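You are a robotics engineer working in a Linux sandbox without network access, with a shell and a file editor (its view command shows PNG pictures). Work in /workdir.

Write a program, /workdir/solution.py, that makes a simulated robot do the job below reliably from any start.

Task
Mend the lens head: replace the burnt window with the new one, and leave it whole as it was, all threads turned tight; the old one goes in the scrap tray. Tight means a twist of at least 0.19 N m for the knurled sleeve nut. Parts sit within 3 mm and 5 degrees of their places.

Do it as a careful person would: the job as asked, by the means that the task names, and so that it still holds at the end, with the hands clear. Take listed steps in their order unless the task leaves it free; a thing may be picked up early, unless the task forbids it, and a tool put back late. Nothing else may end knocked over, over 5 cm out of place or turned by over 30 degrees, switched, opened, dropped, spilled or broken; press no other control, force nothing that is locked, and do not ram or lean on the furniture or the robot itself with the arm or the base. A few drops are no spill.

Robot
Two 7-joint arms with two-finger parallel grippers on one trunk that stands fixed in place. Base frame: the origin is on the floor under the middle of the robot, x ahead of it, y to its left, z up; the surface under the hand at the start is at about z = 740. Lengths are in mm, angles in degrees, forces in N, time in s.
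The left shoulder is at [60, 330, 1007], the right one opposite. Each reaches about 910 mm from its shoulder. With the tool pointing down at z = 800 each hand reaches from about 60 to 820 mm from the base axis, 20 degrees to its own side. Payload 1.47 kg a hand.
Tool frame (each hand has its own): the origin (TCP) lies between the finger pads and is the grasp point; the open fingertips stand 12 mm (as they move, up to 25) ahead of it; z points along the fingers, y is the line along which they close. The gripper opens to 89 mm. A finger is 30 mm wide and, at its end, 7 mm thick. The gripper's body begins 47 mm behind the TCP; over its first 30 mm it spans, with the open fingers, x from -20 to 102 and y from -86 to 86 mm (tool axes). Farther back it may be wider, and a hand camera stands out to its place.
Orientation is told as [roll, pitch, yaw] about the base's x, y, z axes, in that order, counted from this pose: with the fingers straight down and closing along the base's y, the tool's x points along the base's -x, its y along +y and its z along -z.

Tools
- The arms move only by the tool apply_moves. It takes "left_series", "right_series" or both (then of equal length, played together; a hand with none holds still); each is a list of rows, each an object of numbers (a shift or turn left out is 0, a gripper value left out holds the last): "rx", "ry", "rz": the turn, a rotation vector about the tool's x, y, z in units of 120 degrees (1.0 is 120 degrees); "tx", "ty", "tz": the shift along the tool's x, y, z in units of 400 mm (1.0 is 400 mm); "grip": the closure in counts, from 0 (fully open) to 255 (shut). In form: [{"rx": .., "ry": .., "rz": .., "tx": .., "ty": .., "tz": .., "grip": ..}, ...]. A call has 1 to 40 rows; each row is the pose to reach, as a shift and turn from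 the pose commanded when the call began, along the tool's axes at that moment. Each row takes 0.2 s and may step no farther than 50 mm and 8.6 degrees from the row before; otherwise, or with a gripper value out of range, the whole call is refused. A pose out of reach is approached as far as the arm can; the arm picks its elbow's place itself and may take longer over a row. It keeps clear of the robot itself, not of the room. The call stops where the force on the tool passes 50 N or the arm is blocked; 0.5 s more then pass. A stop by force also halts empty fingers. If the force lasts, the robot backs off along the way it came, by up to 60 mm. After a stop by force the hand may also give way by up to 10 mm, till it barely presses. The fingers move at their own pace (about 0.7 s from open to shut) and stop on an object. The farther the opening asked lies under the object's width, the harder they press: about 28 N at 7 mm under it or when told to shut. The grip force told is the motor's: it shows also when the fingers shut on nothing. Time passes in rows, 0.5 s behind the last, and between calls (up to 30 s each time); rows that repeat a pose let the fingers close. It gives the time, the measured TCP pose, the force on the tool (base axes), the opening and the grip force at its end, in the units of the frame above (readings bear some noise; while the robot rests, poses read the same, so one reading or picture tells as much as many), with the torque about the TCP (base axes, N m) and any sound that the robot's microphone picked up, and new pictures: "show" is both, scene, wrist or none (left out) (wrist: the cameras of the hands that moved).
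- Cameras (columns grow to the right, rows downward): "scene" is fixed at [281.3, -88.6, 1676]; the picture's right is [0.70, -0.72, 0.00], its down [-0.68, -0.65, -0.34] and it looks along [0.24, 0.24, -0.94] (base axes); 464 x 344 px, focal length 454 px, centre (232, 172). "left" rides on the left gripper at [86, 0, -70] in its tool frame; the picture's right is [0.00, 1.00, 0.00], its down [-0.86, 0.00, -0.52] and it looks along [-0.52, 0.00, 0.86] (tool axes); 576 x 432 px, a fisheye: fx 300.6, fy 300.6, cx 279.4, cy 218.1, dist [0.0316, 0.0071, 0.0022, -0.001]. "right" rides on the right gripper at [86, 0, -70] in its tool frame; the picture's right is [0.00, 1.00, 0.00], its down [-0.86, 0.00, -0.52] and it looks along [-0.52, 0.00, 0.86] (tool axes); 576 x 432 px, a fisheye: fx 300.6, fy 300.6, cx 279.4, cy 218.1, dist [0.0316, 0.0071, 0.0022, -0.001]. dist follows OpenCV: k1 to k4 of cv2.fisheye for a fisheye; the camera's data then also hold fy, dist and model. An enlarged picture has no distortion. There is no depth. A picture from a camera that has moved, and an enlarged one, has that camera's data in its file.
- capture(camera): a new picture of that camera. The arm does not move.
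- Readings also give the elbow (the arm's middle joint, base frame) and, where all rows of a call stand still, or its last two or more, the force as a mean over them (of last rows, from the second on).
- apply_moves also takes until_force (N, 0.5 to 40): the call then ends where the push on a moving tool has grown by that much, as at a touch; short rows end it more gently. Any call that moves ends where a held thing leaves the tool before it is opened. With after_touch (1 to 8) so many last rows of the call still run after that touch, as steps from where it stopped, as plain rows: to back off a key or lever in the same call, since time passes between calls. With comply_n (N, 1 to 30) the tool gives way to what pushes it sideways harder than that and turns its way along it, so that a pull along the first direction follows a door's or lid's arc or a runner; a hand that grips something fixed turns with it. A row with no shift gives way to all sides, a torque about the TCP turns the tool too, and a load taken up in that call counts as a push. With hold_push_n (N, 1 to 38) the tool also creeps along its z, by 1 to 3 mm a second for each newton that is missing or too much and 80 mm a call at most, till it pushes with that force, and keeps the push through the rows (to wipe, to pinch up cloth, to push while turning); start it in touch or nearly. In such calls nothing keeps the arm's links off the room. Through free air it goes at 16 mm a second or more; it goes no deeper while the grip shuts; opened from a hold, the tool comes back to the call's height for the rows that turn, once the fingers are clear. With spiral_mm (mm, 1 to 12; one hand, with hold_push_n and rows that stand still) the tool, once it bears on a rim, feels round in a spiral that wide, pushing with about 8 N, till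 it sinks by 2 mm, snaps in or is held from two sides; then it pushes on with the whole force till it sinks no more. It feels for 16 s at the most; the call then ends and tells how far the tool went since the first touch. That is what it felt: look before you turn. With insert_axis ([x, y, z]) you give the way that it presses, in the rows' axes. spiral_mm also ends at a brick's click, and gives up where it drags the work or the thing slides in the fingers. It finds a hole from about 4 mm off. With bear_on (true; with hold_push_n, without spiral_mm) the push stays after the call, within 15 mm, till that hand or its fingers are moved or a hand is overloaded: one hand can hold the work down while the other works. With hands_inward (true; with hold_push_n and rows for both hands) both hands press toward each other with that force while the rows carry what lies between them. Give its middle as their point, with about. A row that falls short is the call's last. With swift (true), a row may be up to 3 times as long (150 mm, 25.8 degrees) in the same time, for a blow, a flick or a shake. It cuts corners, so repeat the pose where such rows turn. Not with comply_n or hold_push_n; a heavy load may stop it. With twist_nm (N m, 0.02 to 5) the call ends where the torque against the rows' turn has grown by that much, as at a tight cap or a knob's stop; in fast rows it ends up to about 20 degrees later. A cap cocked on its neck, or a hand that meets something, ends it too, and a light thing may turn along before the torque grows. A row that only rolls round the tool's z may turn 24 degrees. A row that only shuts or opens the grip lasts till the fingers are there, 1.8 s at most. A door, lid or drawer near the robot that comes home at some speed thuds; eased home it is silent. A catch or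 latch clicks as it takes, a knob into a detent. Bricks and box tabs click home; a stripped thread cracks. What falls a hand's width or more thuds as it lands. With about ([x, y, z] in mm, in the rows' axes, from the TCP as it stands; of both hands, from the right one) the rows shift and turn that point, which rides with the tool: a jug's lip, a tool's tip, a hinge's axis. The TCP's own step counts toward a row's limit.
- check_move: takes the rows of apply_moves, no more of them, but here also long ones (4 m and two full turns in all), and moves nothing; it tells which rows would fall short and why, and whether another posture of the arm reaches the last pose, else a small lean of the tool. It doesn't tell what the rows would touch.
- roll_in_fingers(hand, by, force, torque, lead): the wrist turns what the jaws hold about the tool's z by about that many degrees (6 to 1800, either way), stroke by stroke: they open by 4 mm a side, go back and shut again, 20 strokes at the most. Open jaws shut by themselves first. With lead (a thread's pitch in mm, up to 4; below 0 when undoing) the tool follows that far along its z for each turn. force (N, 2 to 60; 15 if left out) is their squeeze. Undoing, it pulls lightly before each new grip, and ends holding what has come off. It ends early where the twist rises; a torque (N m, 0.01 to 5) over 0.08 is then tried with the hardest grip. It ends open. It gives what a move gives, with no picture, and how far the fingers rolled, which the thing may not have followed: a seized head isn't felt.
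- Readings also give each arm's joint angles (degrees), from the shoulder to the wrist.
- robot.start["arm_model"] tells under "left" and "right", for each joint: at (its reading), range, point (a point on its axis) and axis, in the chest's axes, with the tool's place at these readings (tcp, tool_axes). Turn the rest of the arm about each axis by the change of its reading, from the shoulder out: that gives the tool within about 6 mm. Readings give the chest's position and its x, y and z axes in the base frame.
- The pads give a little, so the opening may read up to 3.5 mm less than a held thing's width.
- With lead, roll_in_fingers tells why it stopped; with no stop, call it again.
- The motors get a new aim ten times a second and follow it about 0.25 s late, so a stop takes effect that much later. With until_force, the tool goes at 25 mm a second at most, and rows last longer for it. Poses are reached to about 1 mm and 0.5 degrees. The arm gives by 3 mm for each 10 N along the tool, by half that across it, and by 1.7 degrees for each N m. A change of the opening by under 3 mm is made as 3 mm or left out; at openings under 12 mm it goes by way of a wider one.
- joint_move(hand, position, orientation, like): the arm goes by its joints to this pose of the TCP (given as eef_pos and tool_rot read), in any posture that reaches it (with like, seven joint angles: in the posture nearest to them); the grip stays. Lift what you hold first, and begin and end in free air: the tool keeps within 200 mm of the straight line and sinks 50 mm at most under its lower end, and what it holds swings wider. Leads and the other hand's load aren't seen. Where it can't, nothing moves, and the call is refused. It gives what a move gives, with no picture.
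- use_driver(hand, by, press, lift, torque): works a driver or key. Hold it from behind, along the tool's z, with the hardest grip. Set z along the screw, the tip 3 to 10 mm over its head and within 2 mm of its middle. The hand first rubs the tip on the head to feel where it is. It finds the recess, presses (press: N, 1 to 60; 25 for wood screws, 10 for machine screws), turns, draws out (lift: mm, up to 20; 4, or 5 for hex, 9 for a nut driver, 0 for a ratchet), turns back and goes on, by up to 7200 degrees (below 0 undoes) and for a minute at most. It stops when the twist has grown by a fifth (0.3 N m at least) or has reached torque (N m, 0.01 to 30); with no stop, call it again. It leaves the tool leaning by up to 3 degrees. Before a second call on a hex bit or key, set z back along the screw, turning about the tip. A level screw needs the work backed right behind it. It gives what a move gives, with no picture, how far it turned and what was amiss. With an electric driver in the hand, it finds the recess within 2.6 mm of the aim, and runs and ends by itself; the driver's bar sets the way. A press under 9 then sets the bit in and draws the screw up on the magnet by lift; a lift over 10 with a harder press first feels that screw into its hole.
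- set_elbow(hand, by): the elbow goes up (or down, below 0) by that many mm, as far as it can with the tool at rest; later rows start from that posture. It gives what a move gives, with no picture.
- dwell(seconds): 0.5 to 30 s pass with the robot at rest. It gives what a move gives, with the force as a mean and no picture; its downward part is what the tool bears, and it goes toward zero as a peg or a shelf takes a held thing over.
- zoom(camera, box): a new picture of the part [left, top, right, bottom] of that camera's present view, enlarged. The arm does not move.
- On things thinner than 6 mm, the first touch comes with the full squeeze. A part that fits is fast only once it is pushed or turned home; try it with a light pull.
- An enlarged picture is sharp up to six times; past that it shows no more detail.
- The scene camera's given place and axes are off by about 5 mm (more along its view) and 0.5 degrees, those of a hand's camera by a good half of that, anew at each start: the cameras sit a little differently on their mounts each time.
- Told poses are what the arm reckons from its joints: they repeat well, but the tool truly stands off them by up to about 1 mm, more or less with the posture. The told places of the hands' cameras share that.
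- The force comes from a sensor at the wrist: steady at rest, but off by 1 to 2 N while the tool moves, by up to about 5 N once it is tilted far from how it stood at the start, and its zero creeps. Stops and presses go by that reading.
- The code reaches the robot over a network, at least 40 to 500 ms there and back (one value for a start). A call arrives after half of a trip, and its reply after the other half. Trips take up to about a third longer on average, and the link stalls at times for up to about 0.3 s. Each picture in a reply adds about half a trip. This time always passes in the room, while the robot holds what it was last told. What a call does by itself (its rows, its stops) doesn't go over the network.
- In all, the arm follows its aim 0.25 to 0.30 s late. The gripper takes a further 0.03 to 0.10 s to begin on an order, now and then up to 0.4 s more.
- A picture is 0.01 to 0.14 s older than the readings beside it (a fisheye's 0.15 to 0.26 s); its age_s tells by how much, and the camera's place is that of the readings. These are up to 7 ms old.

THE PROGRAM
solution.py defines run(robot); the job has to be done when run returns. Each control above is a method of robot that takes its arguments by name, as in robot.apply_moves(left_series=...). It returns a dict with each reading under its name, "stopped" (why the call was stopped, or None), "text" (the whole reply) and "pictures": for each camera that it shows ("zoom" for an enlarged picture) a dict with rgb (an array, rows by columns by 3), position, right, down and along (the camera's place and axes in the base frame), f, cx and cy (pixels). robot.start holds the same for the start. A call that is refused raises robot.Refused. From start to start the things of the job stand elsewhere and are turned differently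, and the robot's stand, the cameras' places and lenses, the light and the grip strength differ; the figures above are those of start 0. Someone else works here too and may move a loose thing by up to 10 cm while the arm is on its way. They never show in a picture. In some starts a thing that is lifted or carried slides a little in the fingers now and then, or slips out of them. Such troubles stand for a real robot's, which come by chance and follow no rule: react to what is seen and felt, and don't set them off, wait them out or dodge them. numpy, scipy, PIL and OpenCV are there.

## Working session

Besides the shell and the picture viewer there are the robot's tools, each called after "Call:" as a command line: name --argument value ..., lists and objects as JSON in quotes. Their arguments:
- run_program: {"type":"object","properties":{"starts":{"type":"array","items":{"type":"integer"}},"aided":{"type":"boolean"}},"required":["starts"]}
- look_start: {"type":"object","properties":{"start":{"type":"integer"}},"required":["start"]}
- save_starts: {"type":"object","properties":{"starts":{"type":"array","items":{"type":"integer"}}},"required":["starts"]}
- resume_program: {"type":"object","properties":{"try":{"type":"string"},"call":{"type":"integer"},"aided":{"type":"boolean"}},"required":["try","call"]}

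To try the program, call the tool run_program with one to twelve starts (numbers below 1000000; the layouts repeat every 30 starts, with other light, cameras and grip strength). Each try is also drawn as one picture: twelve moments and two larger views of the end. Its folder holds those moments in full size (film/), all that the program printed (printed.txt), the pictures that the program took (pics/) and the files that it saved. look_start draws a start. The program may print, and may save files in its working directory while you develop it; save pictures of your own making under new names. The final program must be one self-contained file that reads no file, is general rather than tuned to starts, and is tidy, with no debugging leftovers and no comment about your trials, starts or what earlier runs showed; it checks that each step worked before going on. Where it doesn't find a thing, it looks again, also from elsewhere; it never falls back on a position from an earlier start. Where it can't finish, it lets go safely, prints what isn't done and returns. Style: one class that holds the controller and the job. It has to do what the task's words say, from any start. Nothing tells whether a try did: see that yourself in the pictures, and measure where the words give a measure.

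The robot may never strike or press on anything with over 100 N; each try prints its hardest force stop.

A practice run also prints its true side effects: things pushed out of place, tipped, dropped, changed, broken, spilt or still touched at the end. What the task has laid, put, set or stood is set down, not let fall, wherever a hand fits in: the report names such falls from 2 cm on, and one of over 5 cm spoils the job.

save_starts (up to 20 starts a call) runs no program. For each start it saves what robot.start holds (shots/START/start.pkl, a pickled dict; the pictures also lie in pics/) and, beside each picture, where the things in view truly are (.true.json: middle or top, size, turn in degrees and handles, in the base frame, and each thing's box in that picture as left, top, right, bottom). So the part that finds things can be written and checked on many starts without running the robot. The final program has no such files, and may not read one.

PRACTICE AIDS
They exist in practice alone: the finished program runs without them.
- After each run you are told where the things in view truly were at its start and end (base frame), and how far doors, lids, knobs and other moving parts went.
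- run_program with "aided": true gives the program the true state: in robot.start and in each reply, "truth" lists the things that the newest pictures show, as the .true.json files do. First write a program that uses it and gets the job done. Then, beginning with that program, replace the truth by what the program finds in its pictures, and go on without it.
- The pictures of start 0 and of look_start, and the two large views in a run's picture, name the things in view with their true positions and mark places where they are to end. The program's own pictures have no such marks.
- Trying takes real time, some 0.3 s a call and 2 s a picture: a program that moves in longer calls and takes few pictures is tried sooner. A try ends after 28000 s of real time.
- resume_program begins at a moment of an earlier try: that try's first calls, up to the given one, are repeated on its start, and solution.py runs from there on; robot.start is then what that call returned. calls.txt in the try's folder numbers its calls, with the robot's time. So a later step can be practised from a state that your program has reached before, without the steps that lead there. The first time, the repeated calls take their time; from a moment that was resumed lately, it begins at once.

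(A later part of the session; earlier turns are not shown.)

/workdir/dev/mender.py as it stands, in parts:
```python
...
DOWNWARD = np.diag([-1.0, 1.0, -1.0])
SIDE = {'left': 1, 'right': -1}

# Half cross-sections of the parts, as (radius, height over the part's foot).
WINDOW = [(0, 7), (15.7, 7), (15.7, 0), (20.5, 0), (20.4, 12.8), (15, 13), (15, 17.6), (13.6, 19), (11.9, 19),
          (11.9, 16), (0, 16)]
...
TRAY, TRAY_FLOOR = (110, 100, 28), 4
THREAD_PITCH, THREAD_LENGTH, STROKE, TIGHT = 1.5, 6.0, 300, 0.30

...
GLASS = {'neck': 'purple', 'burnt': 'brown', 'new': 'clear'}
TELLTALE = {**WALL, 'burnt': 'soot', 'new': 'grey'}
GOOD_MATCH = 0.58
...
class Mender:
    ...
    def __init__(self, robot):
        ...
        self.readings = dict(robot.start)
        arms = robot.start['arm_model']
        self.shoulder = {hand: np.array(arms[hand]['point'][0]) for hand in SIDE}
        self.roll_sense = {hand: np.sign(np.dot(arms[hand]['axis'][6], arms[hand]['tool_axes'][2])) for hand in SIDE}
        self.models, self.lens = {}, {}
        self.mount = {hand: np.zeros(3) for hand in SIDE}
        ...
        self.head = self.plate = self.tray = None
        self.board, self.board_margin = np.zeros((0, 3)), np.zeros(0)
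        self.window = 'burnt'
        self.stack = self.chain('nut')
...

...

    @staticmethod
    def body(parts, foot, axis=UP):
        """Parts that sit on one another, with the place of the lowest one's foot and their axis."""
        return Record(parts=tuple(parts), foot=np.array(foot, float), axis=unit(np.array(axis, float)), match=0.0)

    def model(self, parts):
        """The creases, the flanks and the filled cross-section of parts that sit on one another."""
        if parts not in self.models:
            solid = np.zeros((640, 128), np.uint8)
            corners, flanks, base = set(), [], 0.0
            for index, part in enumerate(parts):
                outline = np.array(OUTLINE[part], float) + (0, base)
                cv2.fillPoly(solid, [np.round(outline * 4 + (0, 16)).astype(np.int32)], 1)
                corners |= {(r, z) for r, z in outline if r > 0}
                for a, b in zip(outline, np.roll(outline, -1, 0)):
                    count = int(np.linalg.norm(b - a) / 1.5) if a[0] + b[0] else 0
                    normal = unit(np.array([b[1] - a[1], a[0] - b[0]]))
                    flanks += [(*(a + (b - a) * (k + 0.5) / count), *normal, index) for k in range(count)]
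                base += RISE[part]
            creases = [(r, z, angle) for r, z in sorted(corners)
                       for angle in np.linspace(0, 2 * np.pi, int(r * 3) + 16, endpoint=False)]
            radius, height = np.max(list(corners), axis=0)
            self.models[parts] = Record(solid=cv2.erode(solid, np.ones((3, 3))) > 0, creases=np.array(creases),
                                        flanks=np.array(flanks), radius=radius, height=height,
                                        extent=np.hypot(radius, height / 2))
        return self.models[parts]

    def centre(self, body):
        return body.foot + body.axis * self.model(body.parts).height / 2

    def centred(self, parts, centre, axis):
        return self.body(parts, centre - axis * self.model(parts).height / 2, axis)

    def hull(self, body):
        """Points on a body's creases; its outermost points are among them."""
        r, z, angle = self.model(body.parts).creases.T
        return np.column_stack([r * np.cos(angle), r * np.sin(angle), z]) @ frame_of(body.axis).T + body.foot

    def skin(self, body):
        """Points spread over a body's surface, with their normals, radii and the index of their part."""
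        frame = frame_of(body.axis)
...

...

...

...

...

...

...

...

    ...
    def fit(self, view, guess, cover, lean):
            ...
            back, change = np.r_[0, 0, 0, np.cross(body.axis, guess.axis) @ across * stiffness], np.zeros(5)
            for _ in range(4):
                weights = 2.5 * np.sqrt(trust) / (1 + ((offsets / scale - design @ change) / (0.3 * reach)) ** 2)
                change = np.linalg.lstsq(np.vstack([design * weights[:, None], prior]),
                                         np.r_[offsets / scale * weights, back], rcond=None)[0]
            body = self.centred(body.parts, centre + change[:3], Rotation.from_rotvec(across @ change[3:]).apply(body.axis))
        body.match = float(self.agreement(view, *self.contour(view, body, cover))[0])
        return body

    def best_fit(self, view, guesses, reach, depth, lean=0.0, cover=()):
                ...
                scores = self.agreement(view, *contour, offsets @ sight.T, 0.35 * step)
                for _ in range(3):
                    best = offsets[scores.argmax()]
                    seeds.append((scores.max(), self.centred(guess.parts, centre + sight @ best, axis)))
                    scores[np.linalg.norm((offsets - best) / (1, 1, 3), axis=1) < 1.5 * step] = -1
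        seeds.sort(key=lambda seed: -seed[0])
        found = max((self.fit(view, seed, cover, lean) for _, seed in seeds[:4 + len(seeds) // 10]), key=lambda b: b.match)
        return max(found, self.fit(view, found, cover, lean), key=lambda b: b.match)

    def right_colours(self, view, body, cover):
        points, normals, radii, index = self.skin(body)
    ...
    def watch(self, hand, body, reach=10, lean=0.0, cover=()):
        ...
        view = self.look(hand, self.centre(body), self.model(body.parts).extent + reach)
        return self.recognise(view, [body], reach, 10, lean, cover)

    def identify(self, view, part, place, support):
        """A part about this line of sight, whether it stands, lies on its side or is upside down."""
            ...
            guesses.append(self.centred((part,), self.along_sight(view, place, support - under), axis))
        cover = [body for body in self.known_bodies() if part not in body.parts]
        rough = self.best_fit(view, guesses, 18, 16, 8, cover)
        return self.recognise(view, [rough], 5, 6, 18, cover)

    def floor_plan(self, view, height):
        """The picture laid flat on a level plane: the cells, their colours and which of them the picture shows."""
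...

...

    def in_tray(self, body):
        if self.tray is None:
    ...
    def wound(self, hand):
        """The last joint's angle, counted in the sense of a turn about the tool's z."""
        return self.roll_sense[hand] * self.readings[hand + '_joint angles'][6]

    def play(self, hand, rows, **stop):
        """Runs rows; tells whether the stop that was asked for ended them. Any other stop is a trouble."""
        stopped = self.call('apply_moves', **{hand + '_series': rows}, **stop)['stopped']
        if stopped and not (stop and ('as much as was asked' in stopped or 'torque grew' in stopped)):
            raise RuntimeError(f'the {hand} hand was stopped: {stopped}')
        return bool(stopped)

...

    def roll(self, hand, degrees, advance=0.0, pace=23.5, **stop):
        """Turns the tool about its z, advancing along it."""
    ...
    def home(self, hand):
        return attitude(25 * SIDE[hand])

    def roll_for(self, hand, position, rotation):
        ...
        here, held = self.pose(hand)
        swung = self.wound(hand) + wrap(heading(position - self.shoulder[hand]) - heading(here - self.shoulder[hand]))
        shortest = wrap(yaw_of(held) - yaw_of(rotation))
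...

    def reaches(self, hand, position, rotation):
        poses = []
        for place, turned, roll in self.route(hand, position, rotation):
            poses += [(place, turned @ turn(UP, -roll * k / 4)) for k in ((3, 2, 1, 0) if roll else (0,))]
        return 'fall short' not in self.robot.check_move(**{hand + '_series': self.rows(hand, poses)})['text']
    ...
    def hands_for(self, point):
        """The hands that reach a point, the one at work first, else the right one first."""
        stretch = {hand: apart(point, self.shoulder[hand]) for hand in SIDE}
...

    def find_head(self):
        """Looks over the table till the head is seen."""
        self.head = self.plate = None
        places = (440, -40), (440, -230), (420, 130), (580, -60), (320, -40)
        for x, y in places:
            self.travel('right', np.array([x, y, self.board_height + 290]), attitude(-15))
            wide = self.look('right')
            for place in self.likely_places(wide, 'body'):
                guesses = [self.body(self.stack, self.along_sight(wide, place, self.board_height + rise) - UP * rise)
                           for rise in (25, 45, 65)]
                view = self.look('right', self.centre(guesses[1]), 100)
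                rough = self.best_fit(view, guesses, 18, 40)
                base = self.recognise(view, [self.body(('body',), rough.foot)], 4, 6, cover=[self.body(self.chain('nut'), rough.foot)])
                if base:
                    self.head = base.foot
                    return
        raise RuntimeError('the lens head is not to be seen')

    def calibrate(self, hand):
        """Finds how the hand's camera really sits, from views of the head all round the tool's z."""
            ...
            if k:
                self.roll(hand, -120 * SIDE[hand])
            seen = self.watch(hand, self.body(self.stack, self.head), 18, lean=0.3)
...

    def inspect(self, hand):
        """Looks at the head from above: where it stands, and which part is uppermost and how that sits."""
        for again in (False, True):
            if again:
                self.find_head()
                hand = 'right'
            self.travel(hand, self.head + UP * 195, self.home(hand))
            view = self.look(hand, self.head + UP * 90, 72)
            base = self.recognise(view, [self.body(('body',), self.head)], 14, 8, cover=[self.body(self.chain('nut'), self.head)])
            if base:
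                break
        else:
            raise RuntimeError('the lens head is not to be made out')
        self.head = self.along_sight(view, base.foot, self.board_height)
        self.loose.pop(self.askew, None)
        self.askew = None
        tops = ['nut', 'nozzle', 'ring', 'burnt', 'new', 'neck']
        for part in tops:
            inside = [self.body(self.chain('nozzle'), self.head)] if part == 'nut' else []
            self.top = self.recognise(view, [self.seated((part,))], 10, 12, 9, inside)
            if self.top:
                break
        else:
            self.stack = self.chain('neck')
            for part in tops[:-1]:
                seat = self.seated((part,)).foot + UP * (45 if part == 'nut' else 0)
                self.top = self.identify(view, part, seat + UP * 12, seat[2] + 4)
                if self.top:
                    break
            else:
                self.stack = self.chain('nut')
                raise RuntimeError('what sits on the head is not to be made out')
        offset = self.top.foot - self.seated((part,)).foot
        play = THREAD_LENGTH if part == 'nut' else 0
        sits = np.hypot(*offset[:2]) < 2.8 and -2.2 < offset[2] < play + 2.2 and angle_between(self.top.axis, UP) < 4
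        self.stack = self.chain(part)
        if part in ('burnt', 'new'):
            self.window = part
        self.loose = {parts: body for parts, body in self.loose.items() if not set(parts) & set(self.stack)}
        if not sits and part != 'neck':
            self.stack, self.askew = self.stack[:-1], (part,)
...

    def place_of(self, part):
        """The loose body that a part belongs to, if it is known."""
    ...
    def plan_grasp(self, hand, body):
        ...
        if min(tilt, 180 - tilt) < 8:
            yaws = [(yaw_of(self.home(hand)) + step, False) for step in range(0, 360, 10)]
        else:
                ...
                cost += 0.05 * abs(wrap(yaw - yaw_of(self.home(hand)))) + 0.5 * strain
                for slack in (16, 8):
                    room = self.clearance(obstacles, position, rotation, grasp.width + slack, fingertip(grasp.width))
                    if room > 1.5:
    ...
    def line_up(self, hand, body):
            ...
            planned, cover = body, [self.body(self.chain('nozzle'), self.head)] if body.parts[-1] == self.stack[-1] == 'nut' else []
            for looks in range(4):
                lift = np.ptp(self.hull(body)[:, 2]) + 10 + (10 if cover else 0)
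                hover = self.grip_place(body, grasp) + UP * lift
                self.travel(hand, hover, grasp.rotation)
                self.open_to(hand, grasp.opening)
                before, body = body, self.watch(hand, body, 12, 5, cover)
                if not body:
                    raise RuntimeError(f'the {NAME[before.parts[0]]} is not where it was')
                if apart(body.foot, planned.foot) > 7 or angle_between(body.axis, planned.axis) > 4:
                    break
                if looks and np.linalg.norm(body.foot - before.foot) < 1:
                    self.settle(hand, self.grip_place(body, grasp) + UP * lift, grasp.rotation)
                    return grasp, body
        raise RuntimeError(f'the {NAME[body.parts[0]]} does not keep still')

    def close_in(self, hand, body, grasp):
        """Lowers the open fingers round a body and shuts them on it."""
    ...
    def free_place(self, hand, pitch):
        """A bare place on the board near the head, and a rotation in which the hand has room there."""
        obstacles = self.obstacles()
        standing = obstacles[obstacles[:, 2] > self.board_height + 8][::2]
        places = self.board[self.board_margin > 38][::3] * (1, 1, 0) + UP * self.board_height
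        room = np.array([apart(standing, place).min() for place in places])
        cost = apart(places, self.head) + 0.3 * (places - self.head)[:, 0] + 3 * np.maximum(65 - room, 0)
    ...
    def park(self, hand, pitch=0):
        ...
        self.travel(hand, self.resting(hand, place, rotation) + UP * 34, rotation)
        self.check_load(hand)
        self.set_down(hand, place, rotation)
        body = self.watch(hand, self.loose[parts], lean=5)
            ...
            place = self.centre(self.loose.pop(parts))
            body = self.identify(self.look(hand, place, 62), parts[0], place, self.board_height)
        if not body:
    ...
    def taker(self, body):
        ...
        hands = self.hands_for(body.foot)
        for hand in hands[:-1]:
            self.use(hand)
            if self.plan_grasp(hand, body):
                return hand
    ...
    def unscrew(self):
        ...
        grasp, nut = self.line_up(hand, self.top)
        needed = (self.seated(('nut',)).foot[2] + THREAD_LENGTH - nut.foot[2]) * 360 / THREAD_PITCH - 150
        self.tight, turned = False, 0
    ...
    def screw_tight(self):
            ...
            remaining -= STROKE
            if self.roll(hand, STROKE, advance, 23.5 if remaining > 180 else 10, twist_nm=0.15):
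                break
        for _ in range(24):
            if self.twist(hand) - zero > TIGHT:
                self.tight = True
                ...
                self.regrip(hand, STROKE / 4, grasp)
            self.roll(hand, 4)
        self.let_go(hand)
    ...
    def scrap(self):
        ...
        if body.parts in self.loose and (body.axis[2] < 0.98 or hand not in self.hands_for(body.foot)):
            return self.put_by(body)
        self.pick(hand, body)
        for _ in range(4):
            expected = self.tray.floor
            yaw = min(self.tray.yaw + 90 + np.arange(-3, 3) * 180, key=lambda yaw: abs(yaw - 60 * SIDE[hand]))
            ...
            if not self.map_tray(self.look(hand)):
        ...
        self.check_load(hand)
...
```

View /workdir/pics/show.png

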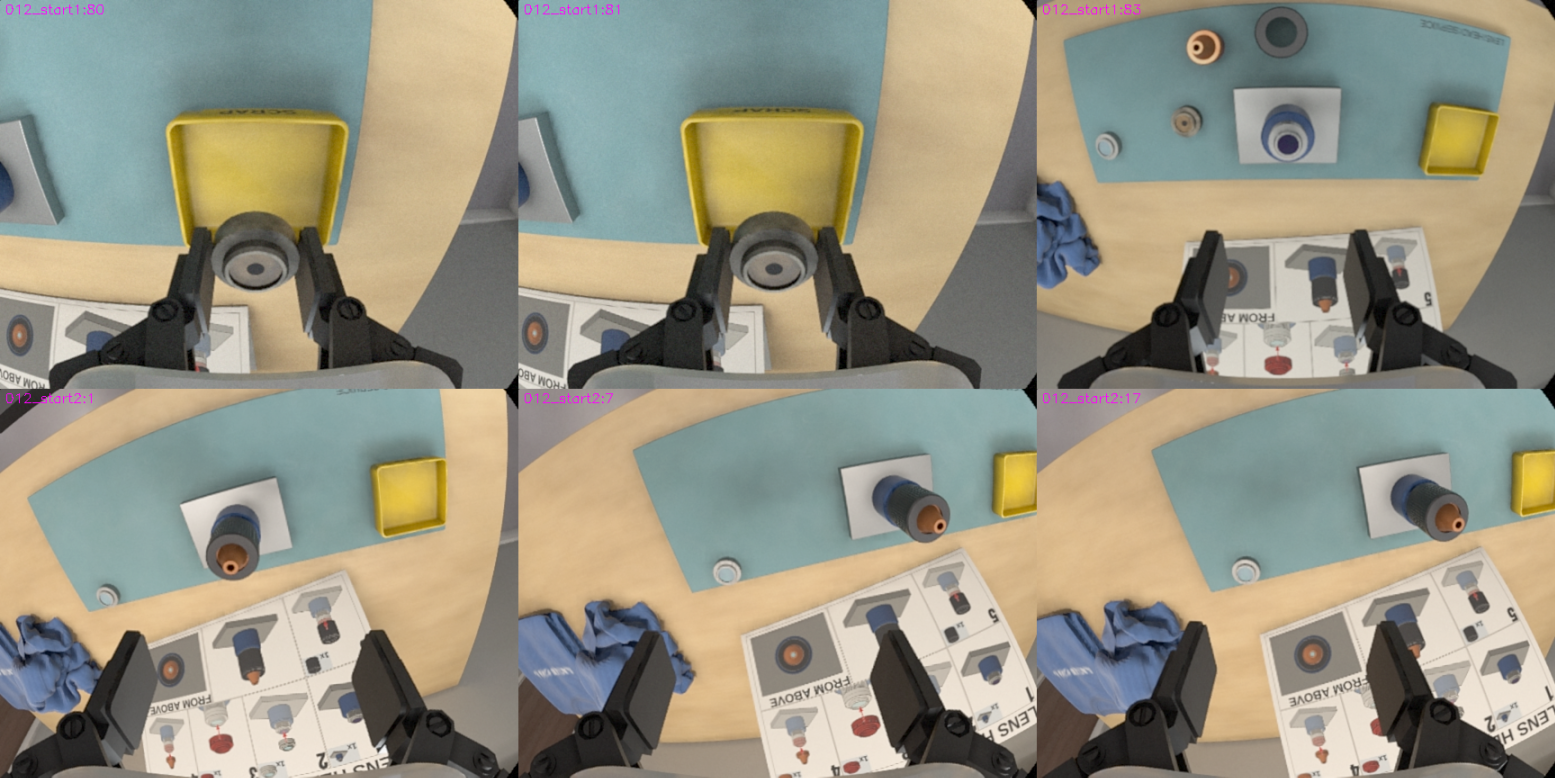

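```bash
cd /workdir && python - <<'EOF'
import json,glob
for s in range(10):
    d={}
    for f in glob.glob(f'shots/{s}/pics/*.true.json')+glob.glob(f'shots/{s}/*.true.json'):
        t=json.load(open(f)); t=t if isinstance(t,list) else t.get('things',t)
        for x in t: d[x['name']]=x
    h=d.get('lens head',{}).get('centre'); l=d.get('lens head leaflet')
    print(s,h,{k:v for k,v in (l or {}).items() if k not in('box','name')}, [k for k in d if k not in ('lens head','lens head leaflet','new window','copper nozzle','knurled sleeve nut','scrap tray','teal kit board')])
EOF
ls runs/012_start7 | grep -v '^v'; sed -n '300,310p' runs/012_start7/calls.txt | cut -c1-300; stat -c '%y %n' runs/012_start7/v001.pkl runs/012_start7/v079.pkl runs/012_start7/film.png runs/012_start1/film.png solution.py
```

```text
0 [517.0, 30.0, 791.0] {} []
1 [467.0, 30.0, 791.0] {} []
2 [467.0, -70.0, 791.0] {'centre': [715.0, -119.0, 873.0], 'size': [420.0, 193.0, 265.0], 'yaw': -80.0, 'tilt': 0, 'foot_top_z': [740.0, 1005.0]} []
3 [417.0, 30.0, 791.0] {'centre': [713.0, 37.0, 873.0], 'size': [420.0, 193.0, 265.0], 'yaw': -73.0, 'tilt': 0, 'foot_top_z': [740.0, 1005.0]} ['blue t-shirt']
4 [467.0, 30.0, 791.0] {} []
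5 [417.0, 30.0, 791.0] {'centre': [654.0, 32.0, 873.0], 'size': [420.0, 193.0, 265.0], 'yaw': -100.0, 'tilt': 0, 'foot_top_z': [740.0, 1005.0]} []
6 [567.0, -20.0, 791.0] {} []
7 [517.0, -120.0, 791.0] {} []
8 [517.0, -70.0, 791.0] {} []
9 [567.0, -20.0, 791.0] {} []
calls.txt
film
film.png
log.txt
pics
printed.txt
solution.py
300 539.3 s apply_moves
301 543.0 s apply_moves
302 544.5 s apply_moves
303 548.3 s apply_moves
304 550.3 s apply_moves
305 557.6 s apply_moves
306 558.8 s apply_moves
307 560.3 s apply_moves
308 562.4 s apply_moves
309 563.9 s apply_moves
310 567.3 s apply_moves
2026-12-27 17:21:43.949614388 +0000 runs/012_start7/v001.pkl
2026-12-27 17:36:42.326374141 +0000 runs/012_start7/v079.pkl
1970-01-01 00:00:00.000000000 +0000 runs/012_start7/film.png
1970-01-01 00:00:00.000000000 +0000 runs/012_start1/film.png
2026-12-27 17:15:15.035944589 +0000 solution.py
```

View /workdir/runs/012_start7/film.png

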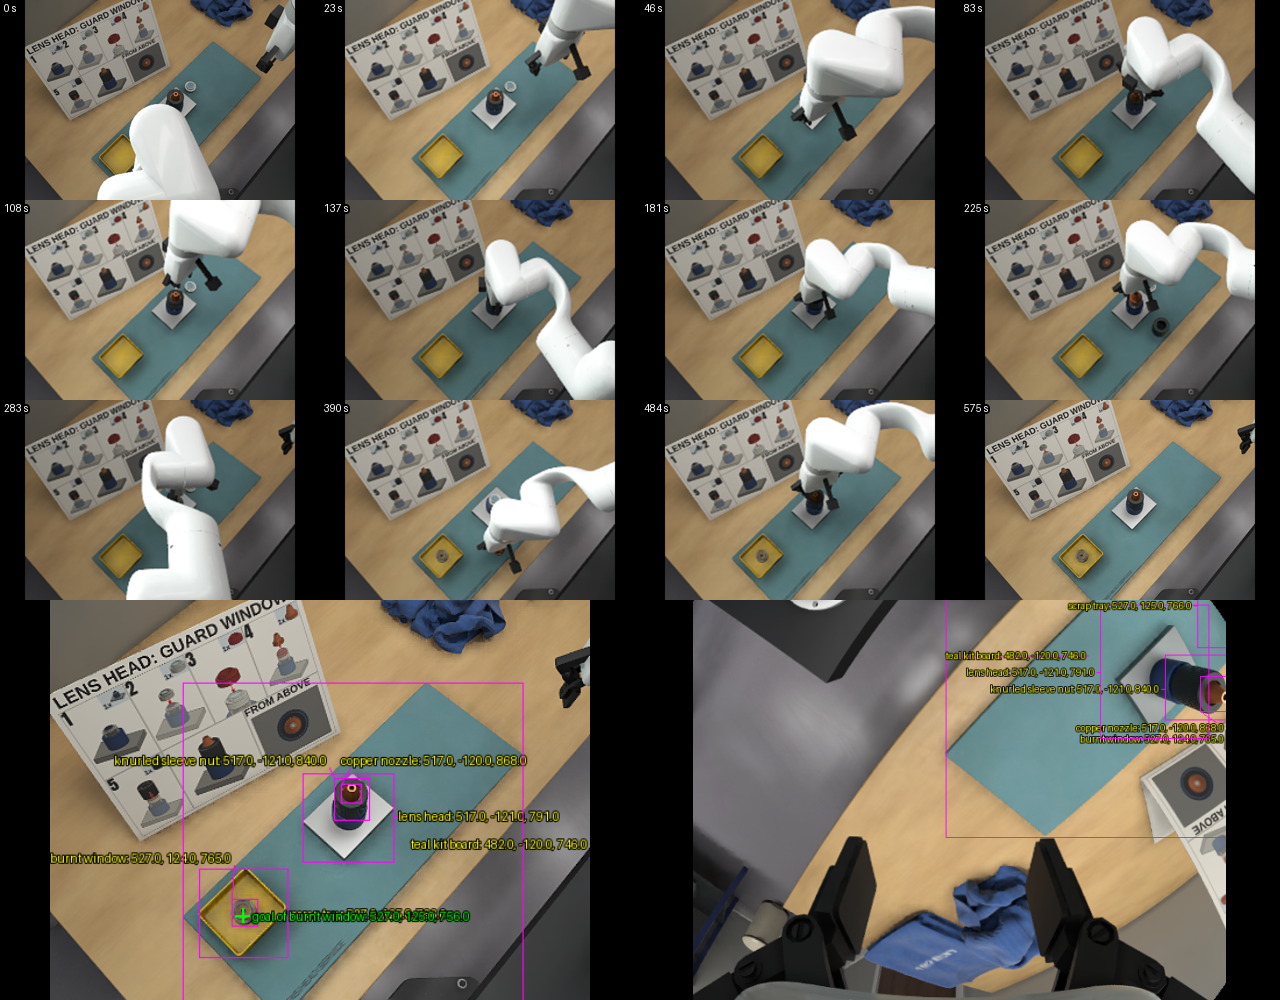

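```bash
cd /workdir && cp dev/mender.py dev/mender_v1.py && python - <<'EOF'
import re
s=open('dev/mender.py').read()
def rep(a,b,n=1):
    global s
    assert s.count(a)==n,(s.count(a),a)
    s=s.replace(a,b)
def between(a,b,new):
    global s
    i=s.index(a); j=s.index(b,i)
    s=s[:i]+new+s[j:]

rep("""SIDE = {'left': 1, 'right': -1}
""","""SIDE = {'left': 1, 'right': -1}
SHOULDER = {hand: np.array([60.0, 330.0 * side, 1007.0]) for hand, side in SIDE.items()}
EASY_YAW = {'left': 55, 'right': -30}
""")
rep("""        arms = robot.start['arm_model']
        self.shoulder = {hand: np.array(arms[hand]['point'][0]) for hand in SIDE}
        self.roll_sense = {hand: np.sign(np.dot(arms[hand]['axis'][6], arms[hand]['tool_axes'][2])) for hand in SIDE}
""","")
s=s.replace("self.shoulder[","SHOULDER[")
rep("self.roll_sense[hand] * self.readings","-SIDE[hand] * self.readings")
rep("""        self.board, self.board_margin = np.zeros((0, 3)), np.zeros(0)
""","""        self.on_board, self.bare = np.zeros((2, *self.cells(0).shape[:2]), np.uint8)
        self.inland = self.cluttered = None
        self.board = self.backdrop = np.zeros((0, 3))
""")
rep("""        return self.recognise(view, [body], reach, 10, lean, cover)
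""","""        return self.recognise(view, [body], reach, max(reach, 10), lean, cover)
""")
between("    def floor_plan(self","    def in_tray(",'''    @staticmethod
    def cells(height):
        """A level grid, 3 mm fine, over all that the arms reach."""
        return (lattice((450, 600, 0), (3, 3, 1)) + (480, 0, height)).reshape(301, 401, 3)

    def floor_plan(self, view, height):
        """The picture laid flat on a level plane: the cells, their colours and which of them the picture shows."""
        cells = self.cells(height)
        shown = self.in_sight(view, cells.reshape(-1, 3), []).reshape(cells.shape[:2])
        return cells, sample(view.colour, self.project(view, cells)), shown

    @staticmethod
    def largest_patch(mask):
        mask = cv2.morphologyEx(mask.astype(np.uint8), cv2.MORPH_OPEN, np.ones((3, 3)))
        count, labels, stats, _ = cv2.connectedComponentsWithStats(mask)
        return labels == 1 + stats[1:, cv2.CC_STAT_AREA].argmax() if count > 1 else mask > 0

    @staticmethod
    def depth_in(mask):
        """For each cell, how far it lies inside a region."""
        return 3 * cv2.distanceTransform(mask.astype(np.uint8), cv2.DIST_L2, 5)

    def map_board(self, view):
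        """Adds to the map of the board and of the bare table; what covers the table behind the board counts as a slope."""
        cells, colours, shown = self.floor_plan(view, self.board_height)
        self.on_board |= self.largest_patch(tinted(colours, 'teal') & shown)
        if not self.on_board.any():
            return False
        cv2.fillConvexPoly(self.on_board, cv2.convexHull(cv2.findNonZero(self.on_board)), 1)
        self.inland = self.depth_in(self.on_board) - self.depth_in(1 - self.on_board)
        self.board = cells[::2, ::2][self.on_board[::2, ::2] > 0]
        wood = cv2.morphologyEx((tinted(colours, 'wood') & shown).astype(np.uint8), cv2.MORPH_OPEN, np.ones((5, 5)))
        self.bare |= self.on_board | wood
        covered = self.depth_in(1 - self.bare)
        self.cluttered = self.depth_in(covered < 36) < 36
        slope = cells + UP * (2 * covered[..., None] - BOARD_THICKNESS)
        self.backdrop = slope[(covered > 36) & (covered < 135) & (cells[..., 0] > self.board[:, 0].mean())][::5]
        return True

    def map_plate(self, view):
        """Notes how the plate under the head is turned."""
        shifts = lattice((6, 6, 0), (1, 1, 1))
        self.plate = max(range(0, 180, 2), key=lambda yaw: self.agreement(
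            view, *self.rectangle(self.head + UP * PLATE[2], PLATE, yaw), shifts, 1.0).max())

    def map_tray(self, view, cover=()):
        """Notes the middle of the tray's floor and the way of its long side, if the view shows the tray."""
        height = self.board_height + TRAY[2]
        cells, colours, shown = self.floor_plan(view, height)
        patch = self.largest_patch(tinted(colours, 'yellow') & shown)
        if not 600 < patch.sum() < 2400:
            return False
        middle, _, yaw = cv2.minAreaRect(cells[patch][:, :2].astype(np.float32))
        rim, shifts, fits = np.r_[middle, height], lattice((21, 21, 0), (1.5, 1.5, 1)), []
        for way in (yaw + lattice((6,), (3,)) + (0, 90)).ravel():
            points, tangents = self.rectangle(rim, TRAY, way)
            seen = self.in_sight(view, points, cover)
            scores = self.agreement(view, points[seen], tangents[seen], shifts, 1.0)
            fits.append((scores.max(), way, shifts[scores.argmax()]))
        score, way, shift = max(fits, key=lambda fit: fit[0])
        if score > 0.35:
            self.tray = Record(floor=rim + shift - UP * (TRAY[2] - TRAY_FLOOR), yaw=way, match=score)
        return score > 0.35

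    def sweep(self, view, parts):
        """The three places on the board at which these parts, standing upright, fit a view best."""
        places = self.cells(self.board_height)[self.inland > 0]
        tiles = np.round(places[:, 0] / 60) * 100 + np.round(places[:, 1] / 60)
        scores = np.zeros(len(places))
        for tile in np.unique(tiles):
            middle = places[tiles == tile].mean(0)
            contour = self.contour(view, self.body(parts, middle), thin=4)
            if len(contour[0]) > 50:
                scores[tiles == tile] = self.agreement(view, *contour, places[tiles == tile] - middle, 1.2)
        return self.peaks(places, scores, 3, 0.1)

    @staticmethod
    def peaks(places, merit, count, least):
        """The places of highest merit that lie well apart."""
        best, merit = [], merit.copy()
        while len(best) < count and merit.max() > least:
            best.append(places[merit.argmax()])
            merit[apart(places, best[-1]) < 35] = 0
        return best

    def likely_places(self, view, part):
        """Places on the board's plane, best first, behind which a small thing of this part's colour shows."""
        cells, colours, shown = self.floor_plan(view, self.board_height)
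        shown[shown] = self.in_sight(view, cells[shown], self.known_bodies())
        shown = cv2.erode(shown.astype(np.uint8), np.ones((3, 3))) > 0

        def spread(values, mm):
            return cv2.GaussianBlur(values.astype(np.float32), (0, 0), mm / 3)

        grain = sample(view.grain[0], self.project(view, cells)) * shown[..., None]
        roundness = spread(np.linalg.norm(grain, axis=2), 12) - np.linalg.norm(spread(grain, 12), axis=2)
        merit = spread(tinted(colours, TELLTALE[part]) & shown, 10) * roundness * ~self.cluttered
        return self.peaks(cells.reshape(-1, 3), (merit * np.where(self.inland > -10, 1, 0.4)).ravel(), 5, 0.004)

    def on_ground(self, body):
        """Whether a body's lowest point is at a height where something can bear it."""
        centre = self.centre(body)
        sunk = BOARD_THICKNESS if apart(self.board, centre).min() > 5 else 0
        raised = PLATE[2] if apart(self.head, centre) < 100 else TRAY_FLOOR
        return -sunk - 8 < self.hull(body)[:, 2].min() - self.board_height < raised + 8

''')
rep("""        stopped = self.call('apply_moves', **{hand + '_series': rows}, **stop)['stopped']
""","""        stopped = self.call('apply_moves', **{hand + '_series': rows}, **stop)['stopped']
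        if stopped and 'left the tool' in stopped:
            self.load = None
""")
between("        for _ in range(3):\n            if np.linalg.norm(position - self.pose(hand)[0]) < 0.35","    def roll(self",'''        for _ in range(3):
            miss = position - self.pose(hand)[0]
            if np.hypot(*miss[:2]) < 0.8 and abs(miss[2]) < 1.2:
                return
            self.move(hand, position, rotation, pace=10)
        if np.linalg.norm(position - self.pose(hand)[0]) > 2.5:
            raise RuntimeError(f'the {hand} hand does not reach its pose')

''')
rep("return attitude(25 * SIDE[hand])","return attitude(EASY_YAW[hand])")
s=s.replace("yaw_of(self.home(hand))","EASY_YAW[hand]")
rep("""    def reaches(self, hand, position, rotation):
        poses = []
""","""    def reaches(self, hand, position, rotation):
        self.use(hand)
        poses = []
""")
rep('''"""The hands that reach a point, the one at work first, else the right one first."""''','''"""The hands that reach a point: the right one first, unless it has to stretch."""''')
between("    def find_head(self):","    def calibrate(self",'''    def find_head(self):
        """Looks over the table, from one place after another, till the head is seen."""
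        self.head = self.plate = None
        for x, y in (440, -40), (440, -230), (420, 130), (560, -60), (320, -40):
            self.travel('right', np.array([x, y, self.board_height + 290]), attitude(-15))
            wide = self.look('right')
            if not self.map_board(wide):
                continue
            for parts in dict.fromkeys([self.stack, *map(self.chain, ('neck', 'new', 'nozzle', 'nut'))]):
                for place in self.sweep(wide, parts):
                    seen = self.watch('right', self.body(parts, place), 15)
                    if seen and abs(seen.foot[2] - self.board_height) < 25:
                        self.head = seen.foot
                        return
        raise RuntimeError('the lens head is not to be seen')

''')
rep("self.roll(hand, -120 * SIDE[hand])","self.roll(hand, -105 * SIDE[hand])")
between("    def inspect(self, hand):","    def place_of(self",'''    def inspect(self, hand):
        """Looks at the head from above: where it stands, and which part is uppermost and how that sits."""
        for again in False, True:
            self.travel(hand, self.head + UP * 195, self.home(hand))
            view = self.look(hand, self.head + UP * 90, 72)
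            base = self.recognise(view, [self.body(('body',), self.head)], 14, 8, cover=[self.body(self.chain('nut'), self.head)])
            if base:
                self.head = self.along_sight(view, base.foot, self.board_height)
            if base or again:
                break
            self.find_head()
            self.head[2] = self.board_height
        self.loose.pop(self.askew, None)
        self.askew, self.top = None, self.uppermost(view)
        part, = self.top.parts
        offset = self.top.foot - self.seated((part,)).foot
        play = THREAD_LENGTH if part == 'nut' else 0
        sits = np.hypot(*offset[:2]) < 2.8 and offset[2] < play + 2.2 and angle_between(self.top.axis, UP) < 4
        self.stack = self.chain(part)
        self.loose = {parts: body for parts, body in self.loose.items() if not set(parts) & set(self.stack)}
        if not sits and part != 'neck':
            self.stack, self.askew = self.stack[:-1], (part,)
            self.loose[self.askew] = self.top

    def uppermost(self, view):
        """The part that lies on top of the head, on its seat or not."""
        order = self.chain('nut')[:0:-1]
        for part in order:
            seat = self.seated((part,))
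            top = self.recognise(view, [seat], 10, 12, 9, [self.body(self.chain('nozzle'), self.head)] if part == 'nut' else [])
            if top and self.centre(top)[2] > self.centre(seat)[2] - 3:
                return top
        for part in order[:-1]:
            seat = self.seated((part,)).foot + UP * (45 if part == 'nut' else 0)
            top = self.identify(view, part, seat + UP * 12, seat[2] + 4, [])
            if top:
                return top
        raise RuntimeError('what sits on the head is not to be made out')

    def survey(self, wanted):
        """Looks over the board, from more and more places, till the tray and the wanted parts are found."""
        earlier = {parts[-1]: body for parts, body in self.loose.items() if parts[-1] in wanted}
        self.loose = {parts: body for parts, body in self.loose.items() if not set(parts) & set(wanted)}
        self.tray = None
        stands = [(-10, 0, 0), (30, -170, -25), (30, 170, 25), (-110, -60, 0), (-20, 0, 180), (-60, -300, -40), (-60, 300, 55)]
        for number, (x, y, yaw) in enumerate(stands):
            position = self.head + (x, y, 270)
            hand = 'left' if y > 100 else 'right'
            if number and not self.reaches(hand, position, attitude(yaw)):
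                continue
            self.travel(hand, position, attitude(yaw))
            wide = self.look(hand)
            self.map_board(wide)
            if number == 0:
                self.map_plate(wide)
            if self.tray is None:
                self.map_tray(wide)
            for part in sorted(wanted, key=lambda part: part not in earlier):
                if not self.place_of(part):
                    self.spot(hand, wide, part, earlier.get(part) if number == 0 else None)
            if self.tray and all(self.place_of(part) for part in wanted):
                return

    def spot(self, hand, wide, part, earlier):
        """Searches one view for a part, first where it was last known to be."""
        others = self.known_bodies()
        body = earlier and self.watch(hand, earlier, lean=5, cover=others)
        for place in [] if body else self.likely_places(wide, part):
            view = self.look(hand, self.along_sight(wide, place, self.board_height + 20), 62)
            body = self.identify(view, part, place, self.board_height, others)
            if body and self.on_ground(body) and all(np.linalg.norm(self.centre(body) - self.centre(other)) > 8 for other in others):
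                if part == 'nozzle' and body.axis[2] > 0.98:
                    body = self.recognise(view, [self.body(PAIR, body.foot - UP * RISE['ring'])], 2, 3, 3) or body
                break
            body = None
        if body:
            self.loose[body.parts] = body

''')
rep("def identify(self, view, part, place, support):","def identify(self, view, part, place, support, cover):")
rep("""        cover = [body for body in self.known_bodies() if part not in body.parts]
""","")
rep("parts[0], place, self.board_height)","parts[0], place, self.board_height, self.known_bodies())")
rep("""                for slack in (16, 8):
""","""                cost += 2 * max(12 - self.clearance(self.backdrop, position, rotation, grasp.width + 16, 25), 0)
                for slack in (16, 8):
""")
between("            for looks in range(4):\n                lift = np.ptp","    def close_in(",'''            for looks in range(4):
                hover = self.grip_place(body, grasp) + UP * (np.ptp(self.hull(body)[:, 2]) + (20 if cover else 10))
                if not looks or np.linalg.norm(hover - self.pose(hand)[0]) > 2.5:
                    self.travel(hand, hover, grasp.rotation)
                self.open_to(hand, grasp.opening)
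                before, body = body, self.watch(hand, body, 12, 5, cover)
                if not body:
                    raise RuntimeError(f'the {NAME[before.parts[0]]} is not where it was')
                if apart(body.foot, planned.foot) > 7 or angle_between(body.axis, planned.axis) > 4:
                    break
                if looks and np.linalg.norm(body.foot - before.foot) < 1:
                    return grasp, body
        raise RuntimeError(f'the {NAME[body.parts[0]]} does not keep still')

''')
rep("""        obstacles = self.obstacles()
        standing = obstacles[obstacles[:, 2] > self.board_height + 8][::2]
        places = self.board[self.board_margin > 38][::3] * (1, 1, 0) + UP * self.board_height
""","""        obstacles = np.vstack([self.obstacles(), self.backdrop])
        standing = obstacles[obstacles[:, 2] > self.board_height + 12][::2]
        places = self.cells(self.board_height)[::3, ::3][self.inland[::3, ::3] > 38]
""")
rep("""        for hand in hands[:-1]:
            self.use(hand)
            if""","""        for hand in hands[:-1]:
            if""")
rep("THREAD_PITCH - 150","THREAD_PITCH - 100")
rep("23.5 if remaining > 180 else 10","23.5 if remaining > 180 else 8")
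rep("for _ in range(24):\n            if self.twist","for _ in range(40):\n            if self.twist")
rep("self.roll(hand, 4)","self.roll(hand, 2)")
rep("1.5, 6.0, 300, 0.30","1.5, 6.0, 300, 0.29")
between("        for _ in range(4):\n            expected = self.tray.floor","        self.check_load(hand)\n        self.set_down(hand, self.tray.floor",'''        for _ in range(4):
            expected = self.tray.floor
            self.travel(hand, self.resting(hand, expected + UP * 75, self.home(hand)), self.home(hand))
            if not self.map_tray(self.look(hand), [self.held(hand)]):
                raise RuntimeError('the scrap tray is not where it was')
            if apart(self.tray.floor, expected) < 4:
                break
''')
rep("self.set_down(hand, self.tray.floor, attitude(yaw))","self.set_down(hand, self.tray.floor, self.home(hand))")
rep("""            return self.put_by(body)
        hand = self.taker(body)
        self.pick(hand, body)
""","""            return self.put_by(body)
        hand = self.taker(body)
        if part == 'new':
            self.window = part
        self.pick(hand, body)
""")
rep("TELLTALE = {**WALL, 'burnt': 'soot', 'new': 'grey'}","TELLTALE = {'burnt': 'soot', 'new': 'grey', 'ring': 'red', 'nozzle': 'copper', 'nut': 'black'}")
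open('dev/mender.py','w').write(s)
EOF
cat > dev/t4.py <<'EOF'
from o2 import *
import os
for f in sorted(glob.glob('/workdir/runs/0*/survey.pkl'))+['012_start2:1','012_start2:7','012_start2:17','012_start7:1','012_start7:7','012_start7:13','012_start1:1']:
    m=fresh()
    if ':' in f: v,tr=load(m,f.split(':')[0],int(f.split(':')[1])); m.head=None
    else: v,tr=old(m,f)
    t=time.time(); ok=m.map_board(v); c=m.sweep(v,m.stack); dt=time.time()-t
    h=tfoot(tr,'body'); m.head=h
    m.map_plate(v); r=m.map_tray(v)
    lp=m.likely_places(v,'new'); nw=tr.get('new window')
    e=[int(apart(m.along_sight(v,p,765),np.array(nw['centre']))) for p in lp] if nw else None
    print(f[-24:],[ (x-h)[:2] for x in c],'%.1f'%dt,'plate',m.plate,'tray',r and ((m.tray.floor-tr['scrap tray']['centre'])[:2],round(m.tray.yaw),round(m.tray.match,2)),'new',e, 'board',m.board.min(0)[:2]-h[:2],m.board.max(0)[:2]-h[:2])
m=fresh()
for run,n in ('012_start1',80),('012_start1',81),('012_start7',58),('012_start7',61):
    v,tr=load(m,run,n); cov=[m.body(('burnt',),tfoot(tr,'burnt'))]
    print(m.map_tray(v,cov),m.tray,tr['scrap tray']['centre'])
EOF
cd dev && python t4.py
```

```text
ns/009_start2/survey.pkl [array([-2.,  1.]), array([-35., 184.]), array([-116.,  187.])] 0.6 plate 90 tray (array([-4.5,  3.5]), 90, np.float64(0.88)) new [15, 227, 292, 325, 20] board [-155. -314.] [ 73. 316.]
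ns/009_start3/survey.pkl [array([ 0., -3.]), array([-24., 183.]), array([-39.,   3.])] 0.6 plate 90 tray (array([ 0.5, -3.5]), 90, np.float64(0.86)) new [220, 12, 326, 233, 335] board [-147. -312.] [ 75. 312.]
ns/009_start6/survey.pkl [array([ 0., -1.]), array([-24., 179.]), array([-111.,  179.])] 0.6 plate 90 tray (array([-1., -9.]), 90, np.float64(0.8)) new [204, 297, 12, 176, 281] board [-147. -310.] [ 75. 308.]
ns/010_start0/survey.pkl [array([-1., -3.]), array([-40.,   3.]), array([-25., 177.])] 0.6 plate 90 tray (array([-2. , -0.5]), 90, np.float64(0.87)) new [130, 15, 212, 80, 179] board [-157. -318.] [ 77. 318.]
ns/010_start1/survey.pkl [array([ 4., -3.]), array([-35.,  -6.]), array([-23., 171.])] 0.6 plate 90 tray (array([ 1.5, -2. ]), 90, np.float64(0.87)) new [219, 324, 8, 213, 322] board [-143. -312.] [ 79. 312.]
s/010_start30/survey.pkl [array([ 2., -3.]), array([-22., 183.]), array([-115.,  180.])] 0.6 plate 90 tray (array([-0.5, -5. ]), 90, np.float64(0.85)) new [9, 122, 207, 79, 144] board [-145. -312.] [ 77. 306.]
s/010_start31/survey.pkl [array([-2.,  3.]), array([-41.,   0.]), array([-35., 177.])] 0.7 plate 90 tray (array([-6.,  4.]), 90, np.float64(0.88)) new [228, 301, 9, 334, 324] board [-155. -312.] [ 79. 318.]
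s/010_start32/survey.pkl [array([ 1., -2.]), array([-23., 178.]), array([-110.,  181.])] 0.6 plate 90 tray (array([ 3. , -2.5]), 90, np.float64(0.87)) new [13, 213, 314, 191, 20] board [-149. -314.] [ 79. 310.]
s/010_start33/survey.pkl [array([ 0., -3.]), array([-39.,   3.]), array([-27., 186.])] 0.6 plate 90 tray (array([-4. ,  2.5]), 90, np.float64(0.88)) new [223, 329, 14, 233, 338] board [-153. -318.] [ 81. 318.]
s/010_start34/survey.pkl [array([1., 0.]), array([-38.,   3.]), array([-23., 180.])] 0.6 plate 90 tray (array([-1.5, -3.5]), 90, np.float64(0.85)) new [205, 309, 8, 220, 240] board [-149. -312.] [ 73. 306.]
ns/010_start4/survey.pkl [array([1., 3.]), array([-41.,   3.]), array([-26., 177.])] 0.6 plate 90 tray (array([ 0. , -0.5]), 90, np.float64(0.86)) new [205, 312, 10, 323, 278] board [-149. -306.] [ 73. 312.]
ns/010_start5/survey.pkl [array([0., 0.]), array([-18., 183.]), array([-114.,  180.])] 0.6 plate 90 tray (array([-1. , -6.5]), 90, np.float64(0.8)) new [8, 210, 104, 227, 130] board [-147. -300.] [ 75. 306.]
ns/010_start7/survey.pkl [array([-1.,  0.]), array([-25., 186.]), array([-118.,  186.])] 0.6 plate 90 tray (array([-2. ,  2.5]), 90, np.float64(0.87)) new [7, 74, 168, 135, 52] board [-151. -312.] [ 77. 318.]
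ns/010_start8/survey.pkl [array([-4., -5.]), array([-28., 178.]), array([-115.,  178.])] 0.6 plate 90 tray (array([-5., -7.]), 90, np.float64(0.86)) new [13, 168, 277, 191, 202] board [-151. -314.] [ 71. 304.]
ns/010_start9/survey.pkl [array([ 0., -4.]), array([-24., 179.]), array([-111.,  179.])] 0.6 plate 90 tray (array([ 0.5, -7.5]), 90, np.float64(0.86)) new [8, 274, 168, 202, 191] board [-147. -310.] [ 75. 308.]
012_start2:1 [array([-2.,  1.]), array([-26., 202.]), array([-35.,  22.])] 0.6 plate 90 tray (array([-4.5,  5. ]), 90, np.float64(0.88)) new [14, 217, 317, 306, 22] board [-155. -308.] [ 73. 322.]
012_start2:7 [array([-2.,  4.]), array([-32., -29.]), array([-26., 190.])] 0.6 plate 90 tray (array([ -7.5, -14.5]), 90, np.float64(0.83)) new [10, 221, 198, 323, 24] board [-155. -314.] [ 73. 298.]
012_start2:17 [array([-5.,  4.]), array([-32., -32.]), array([-26., 190.])] 0.5 plate 90 tray (array([ -7.5, -14.5]), 90, np.float64(0.83)) new [10, 221, 198, 323, 24] board [-155. -314.] [ 73. 298.]
012_start7:1 [array([-4.,  0.]), array([-37., -45.]), array([  71., -156.])] 0.7 plate 88 tray (array([-2. , -0.5]), 90, np.float64(0.88)) new [15, 166, 153, 72, 24] board [-151. -312.] [ 71. 318.]
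012_start7:7 [array([-1.,  3.]), array([-40., -21.]), array([-40., -96.])] 0.7 plate 92 tray (array([1., 4.]), 90, np.float64(0.86)) new [8, 71, 167, 54, 27] board [-151. -312.] [ 77. 318.]
012_start7:13 [array([-4.,  0.]), array([-31.,  42.]), array([ 32., -57.])] 0.6 plate 90 tray (array([-3.5,  1. ]), 90, np.float64(0.9)) new [164, 151, 67, 12, 145] board [-157. -306.] [ 71. 318.]
012_start1:1 [array([-2., -3.]), array([-35., -18.]), array([ -20., -210.])] 0.7 plate 90 tray (array([-3., -5.]), 90, np.float64(0.87)) new [215, 12, 320, 210, 244] board [-149. -318.] [ 73. 306.]
True namespace(floor=array([477. , 276. , 755.6]), yaw=np.float64(90.0), match=np.float64(0.7994969285084178)) [477.0, 275.0, 766.0]
True namespace(floor=array([477. , 276. , 755.6]), yaw=np.float64(90.0), match=np.float64(0.8010818952706295)) [477.0, 275.0, 766.0]
True namespace(floor=array([526.5, 124.5, 755.8]), yaw=np.float64(90.0), match=np.float64(0.8149048079146601)) [527.0, 125.0, 766.0]
True namespace(floor=array([525. , 124.5, 755.8]), yaw=np.float64(90.0), match=np.float64(0.8764400547167559)) [527.0, 125.0, 766.0]
```

```bash
cd /workdir/dev && cat > t5.py <<'EOF'
from o2 import *
ims=[]
for f in ['009_start3','009_start6','010_start1','010_start31']:
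    m=fresh(); v,tr=old(m,'/workdir/runs/%s/survey.pkl'%f)
    m.map_board(v); m.head=tfoot(tr,'body'); m.map_plate(v); m.map_tray(v)
    cells,col,shown=m.floor_plan(v,752)
    a=(col*shown[...,None]).astype(np.uint8).copy()
    for k,p in enumerate(m.likely_places(v,'new')):
        cv2.putText(a,str(k),(int((p[1]+600)/3)-4,int((p[0]-30)/3)+4),0,0.5,(255,0,0),1)
    b=np.dstack([m.cluttered*255,m.bare*160,m.on_board*255]).astype(np.uint8)
    ims+=[a,b]
mont(ims,4,'/workdir/pics/show.png')
EOF
python t5.py
```

```text
(no output)
```

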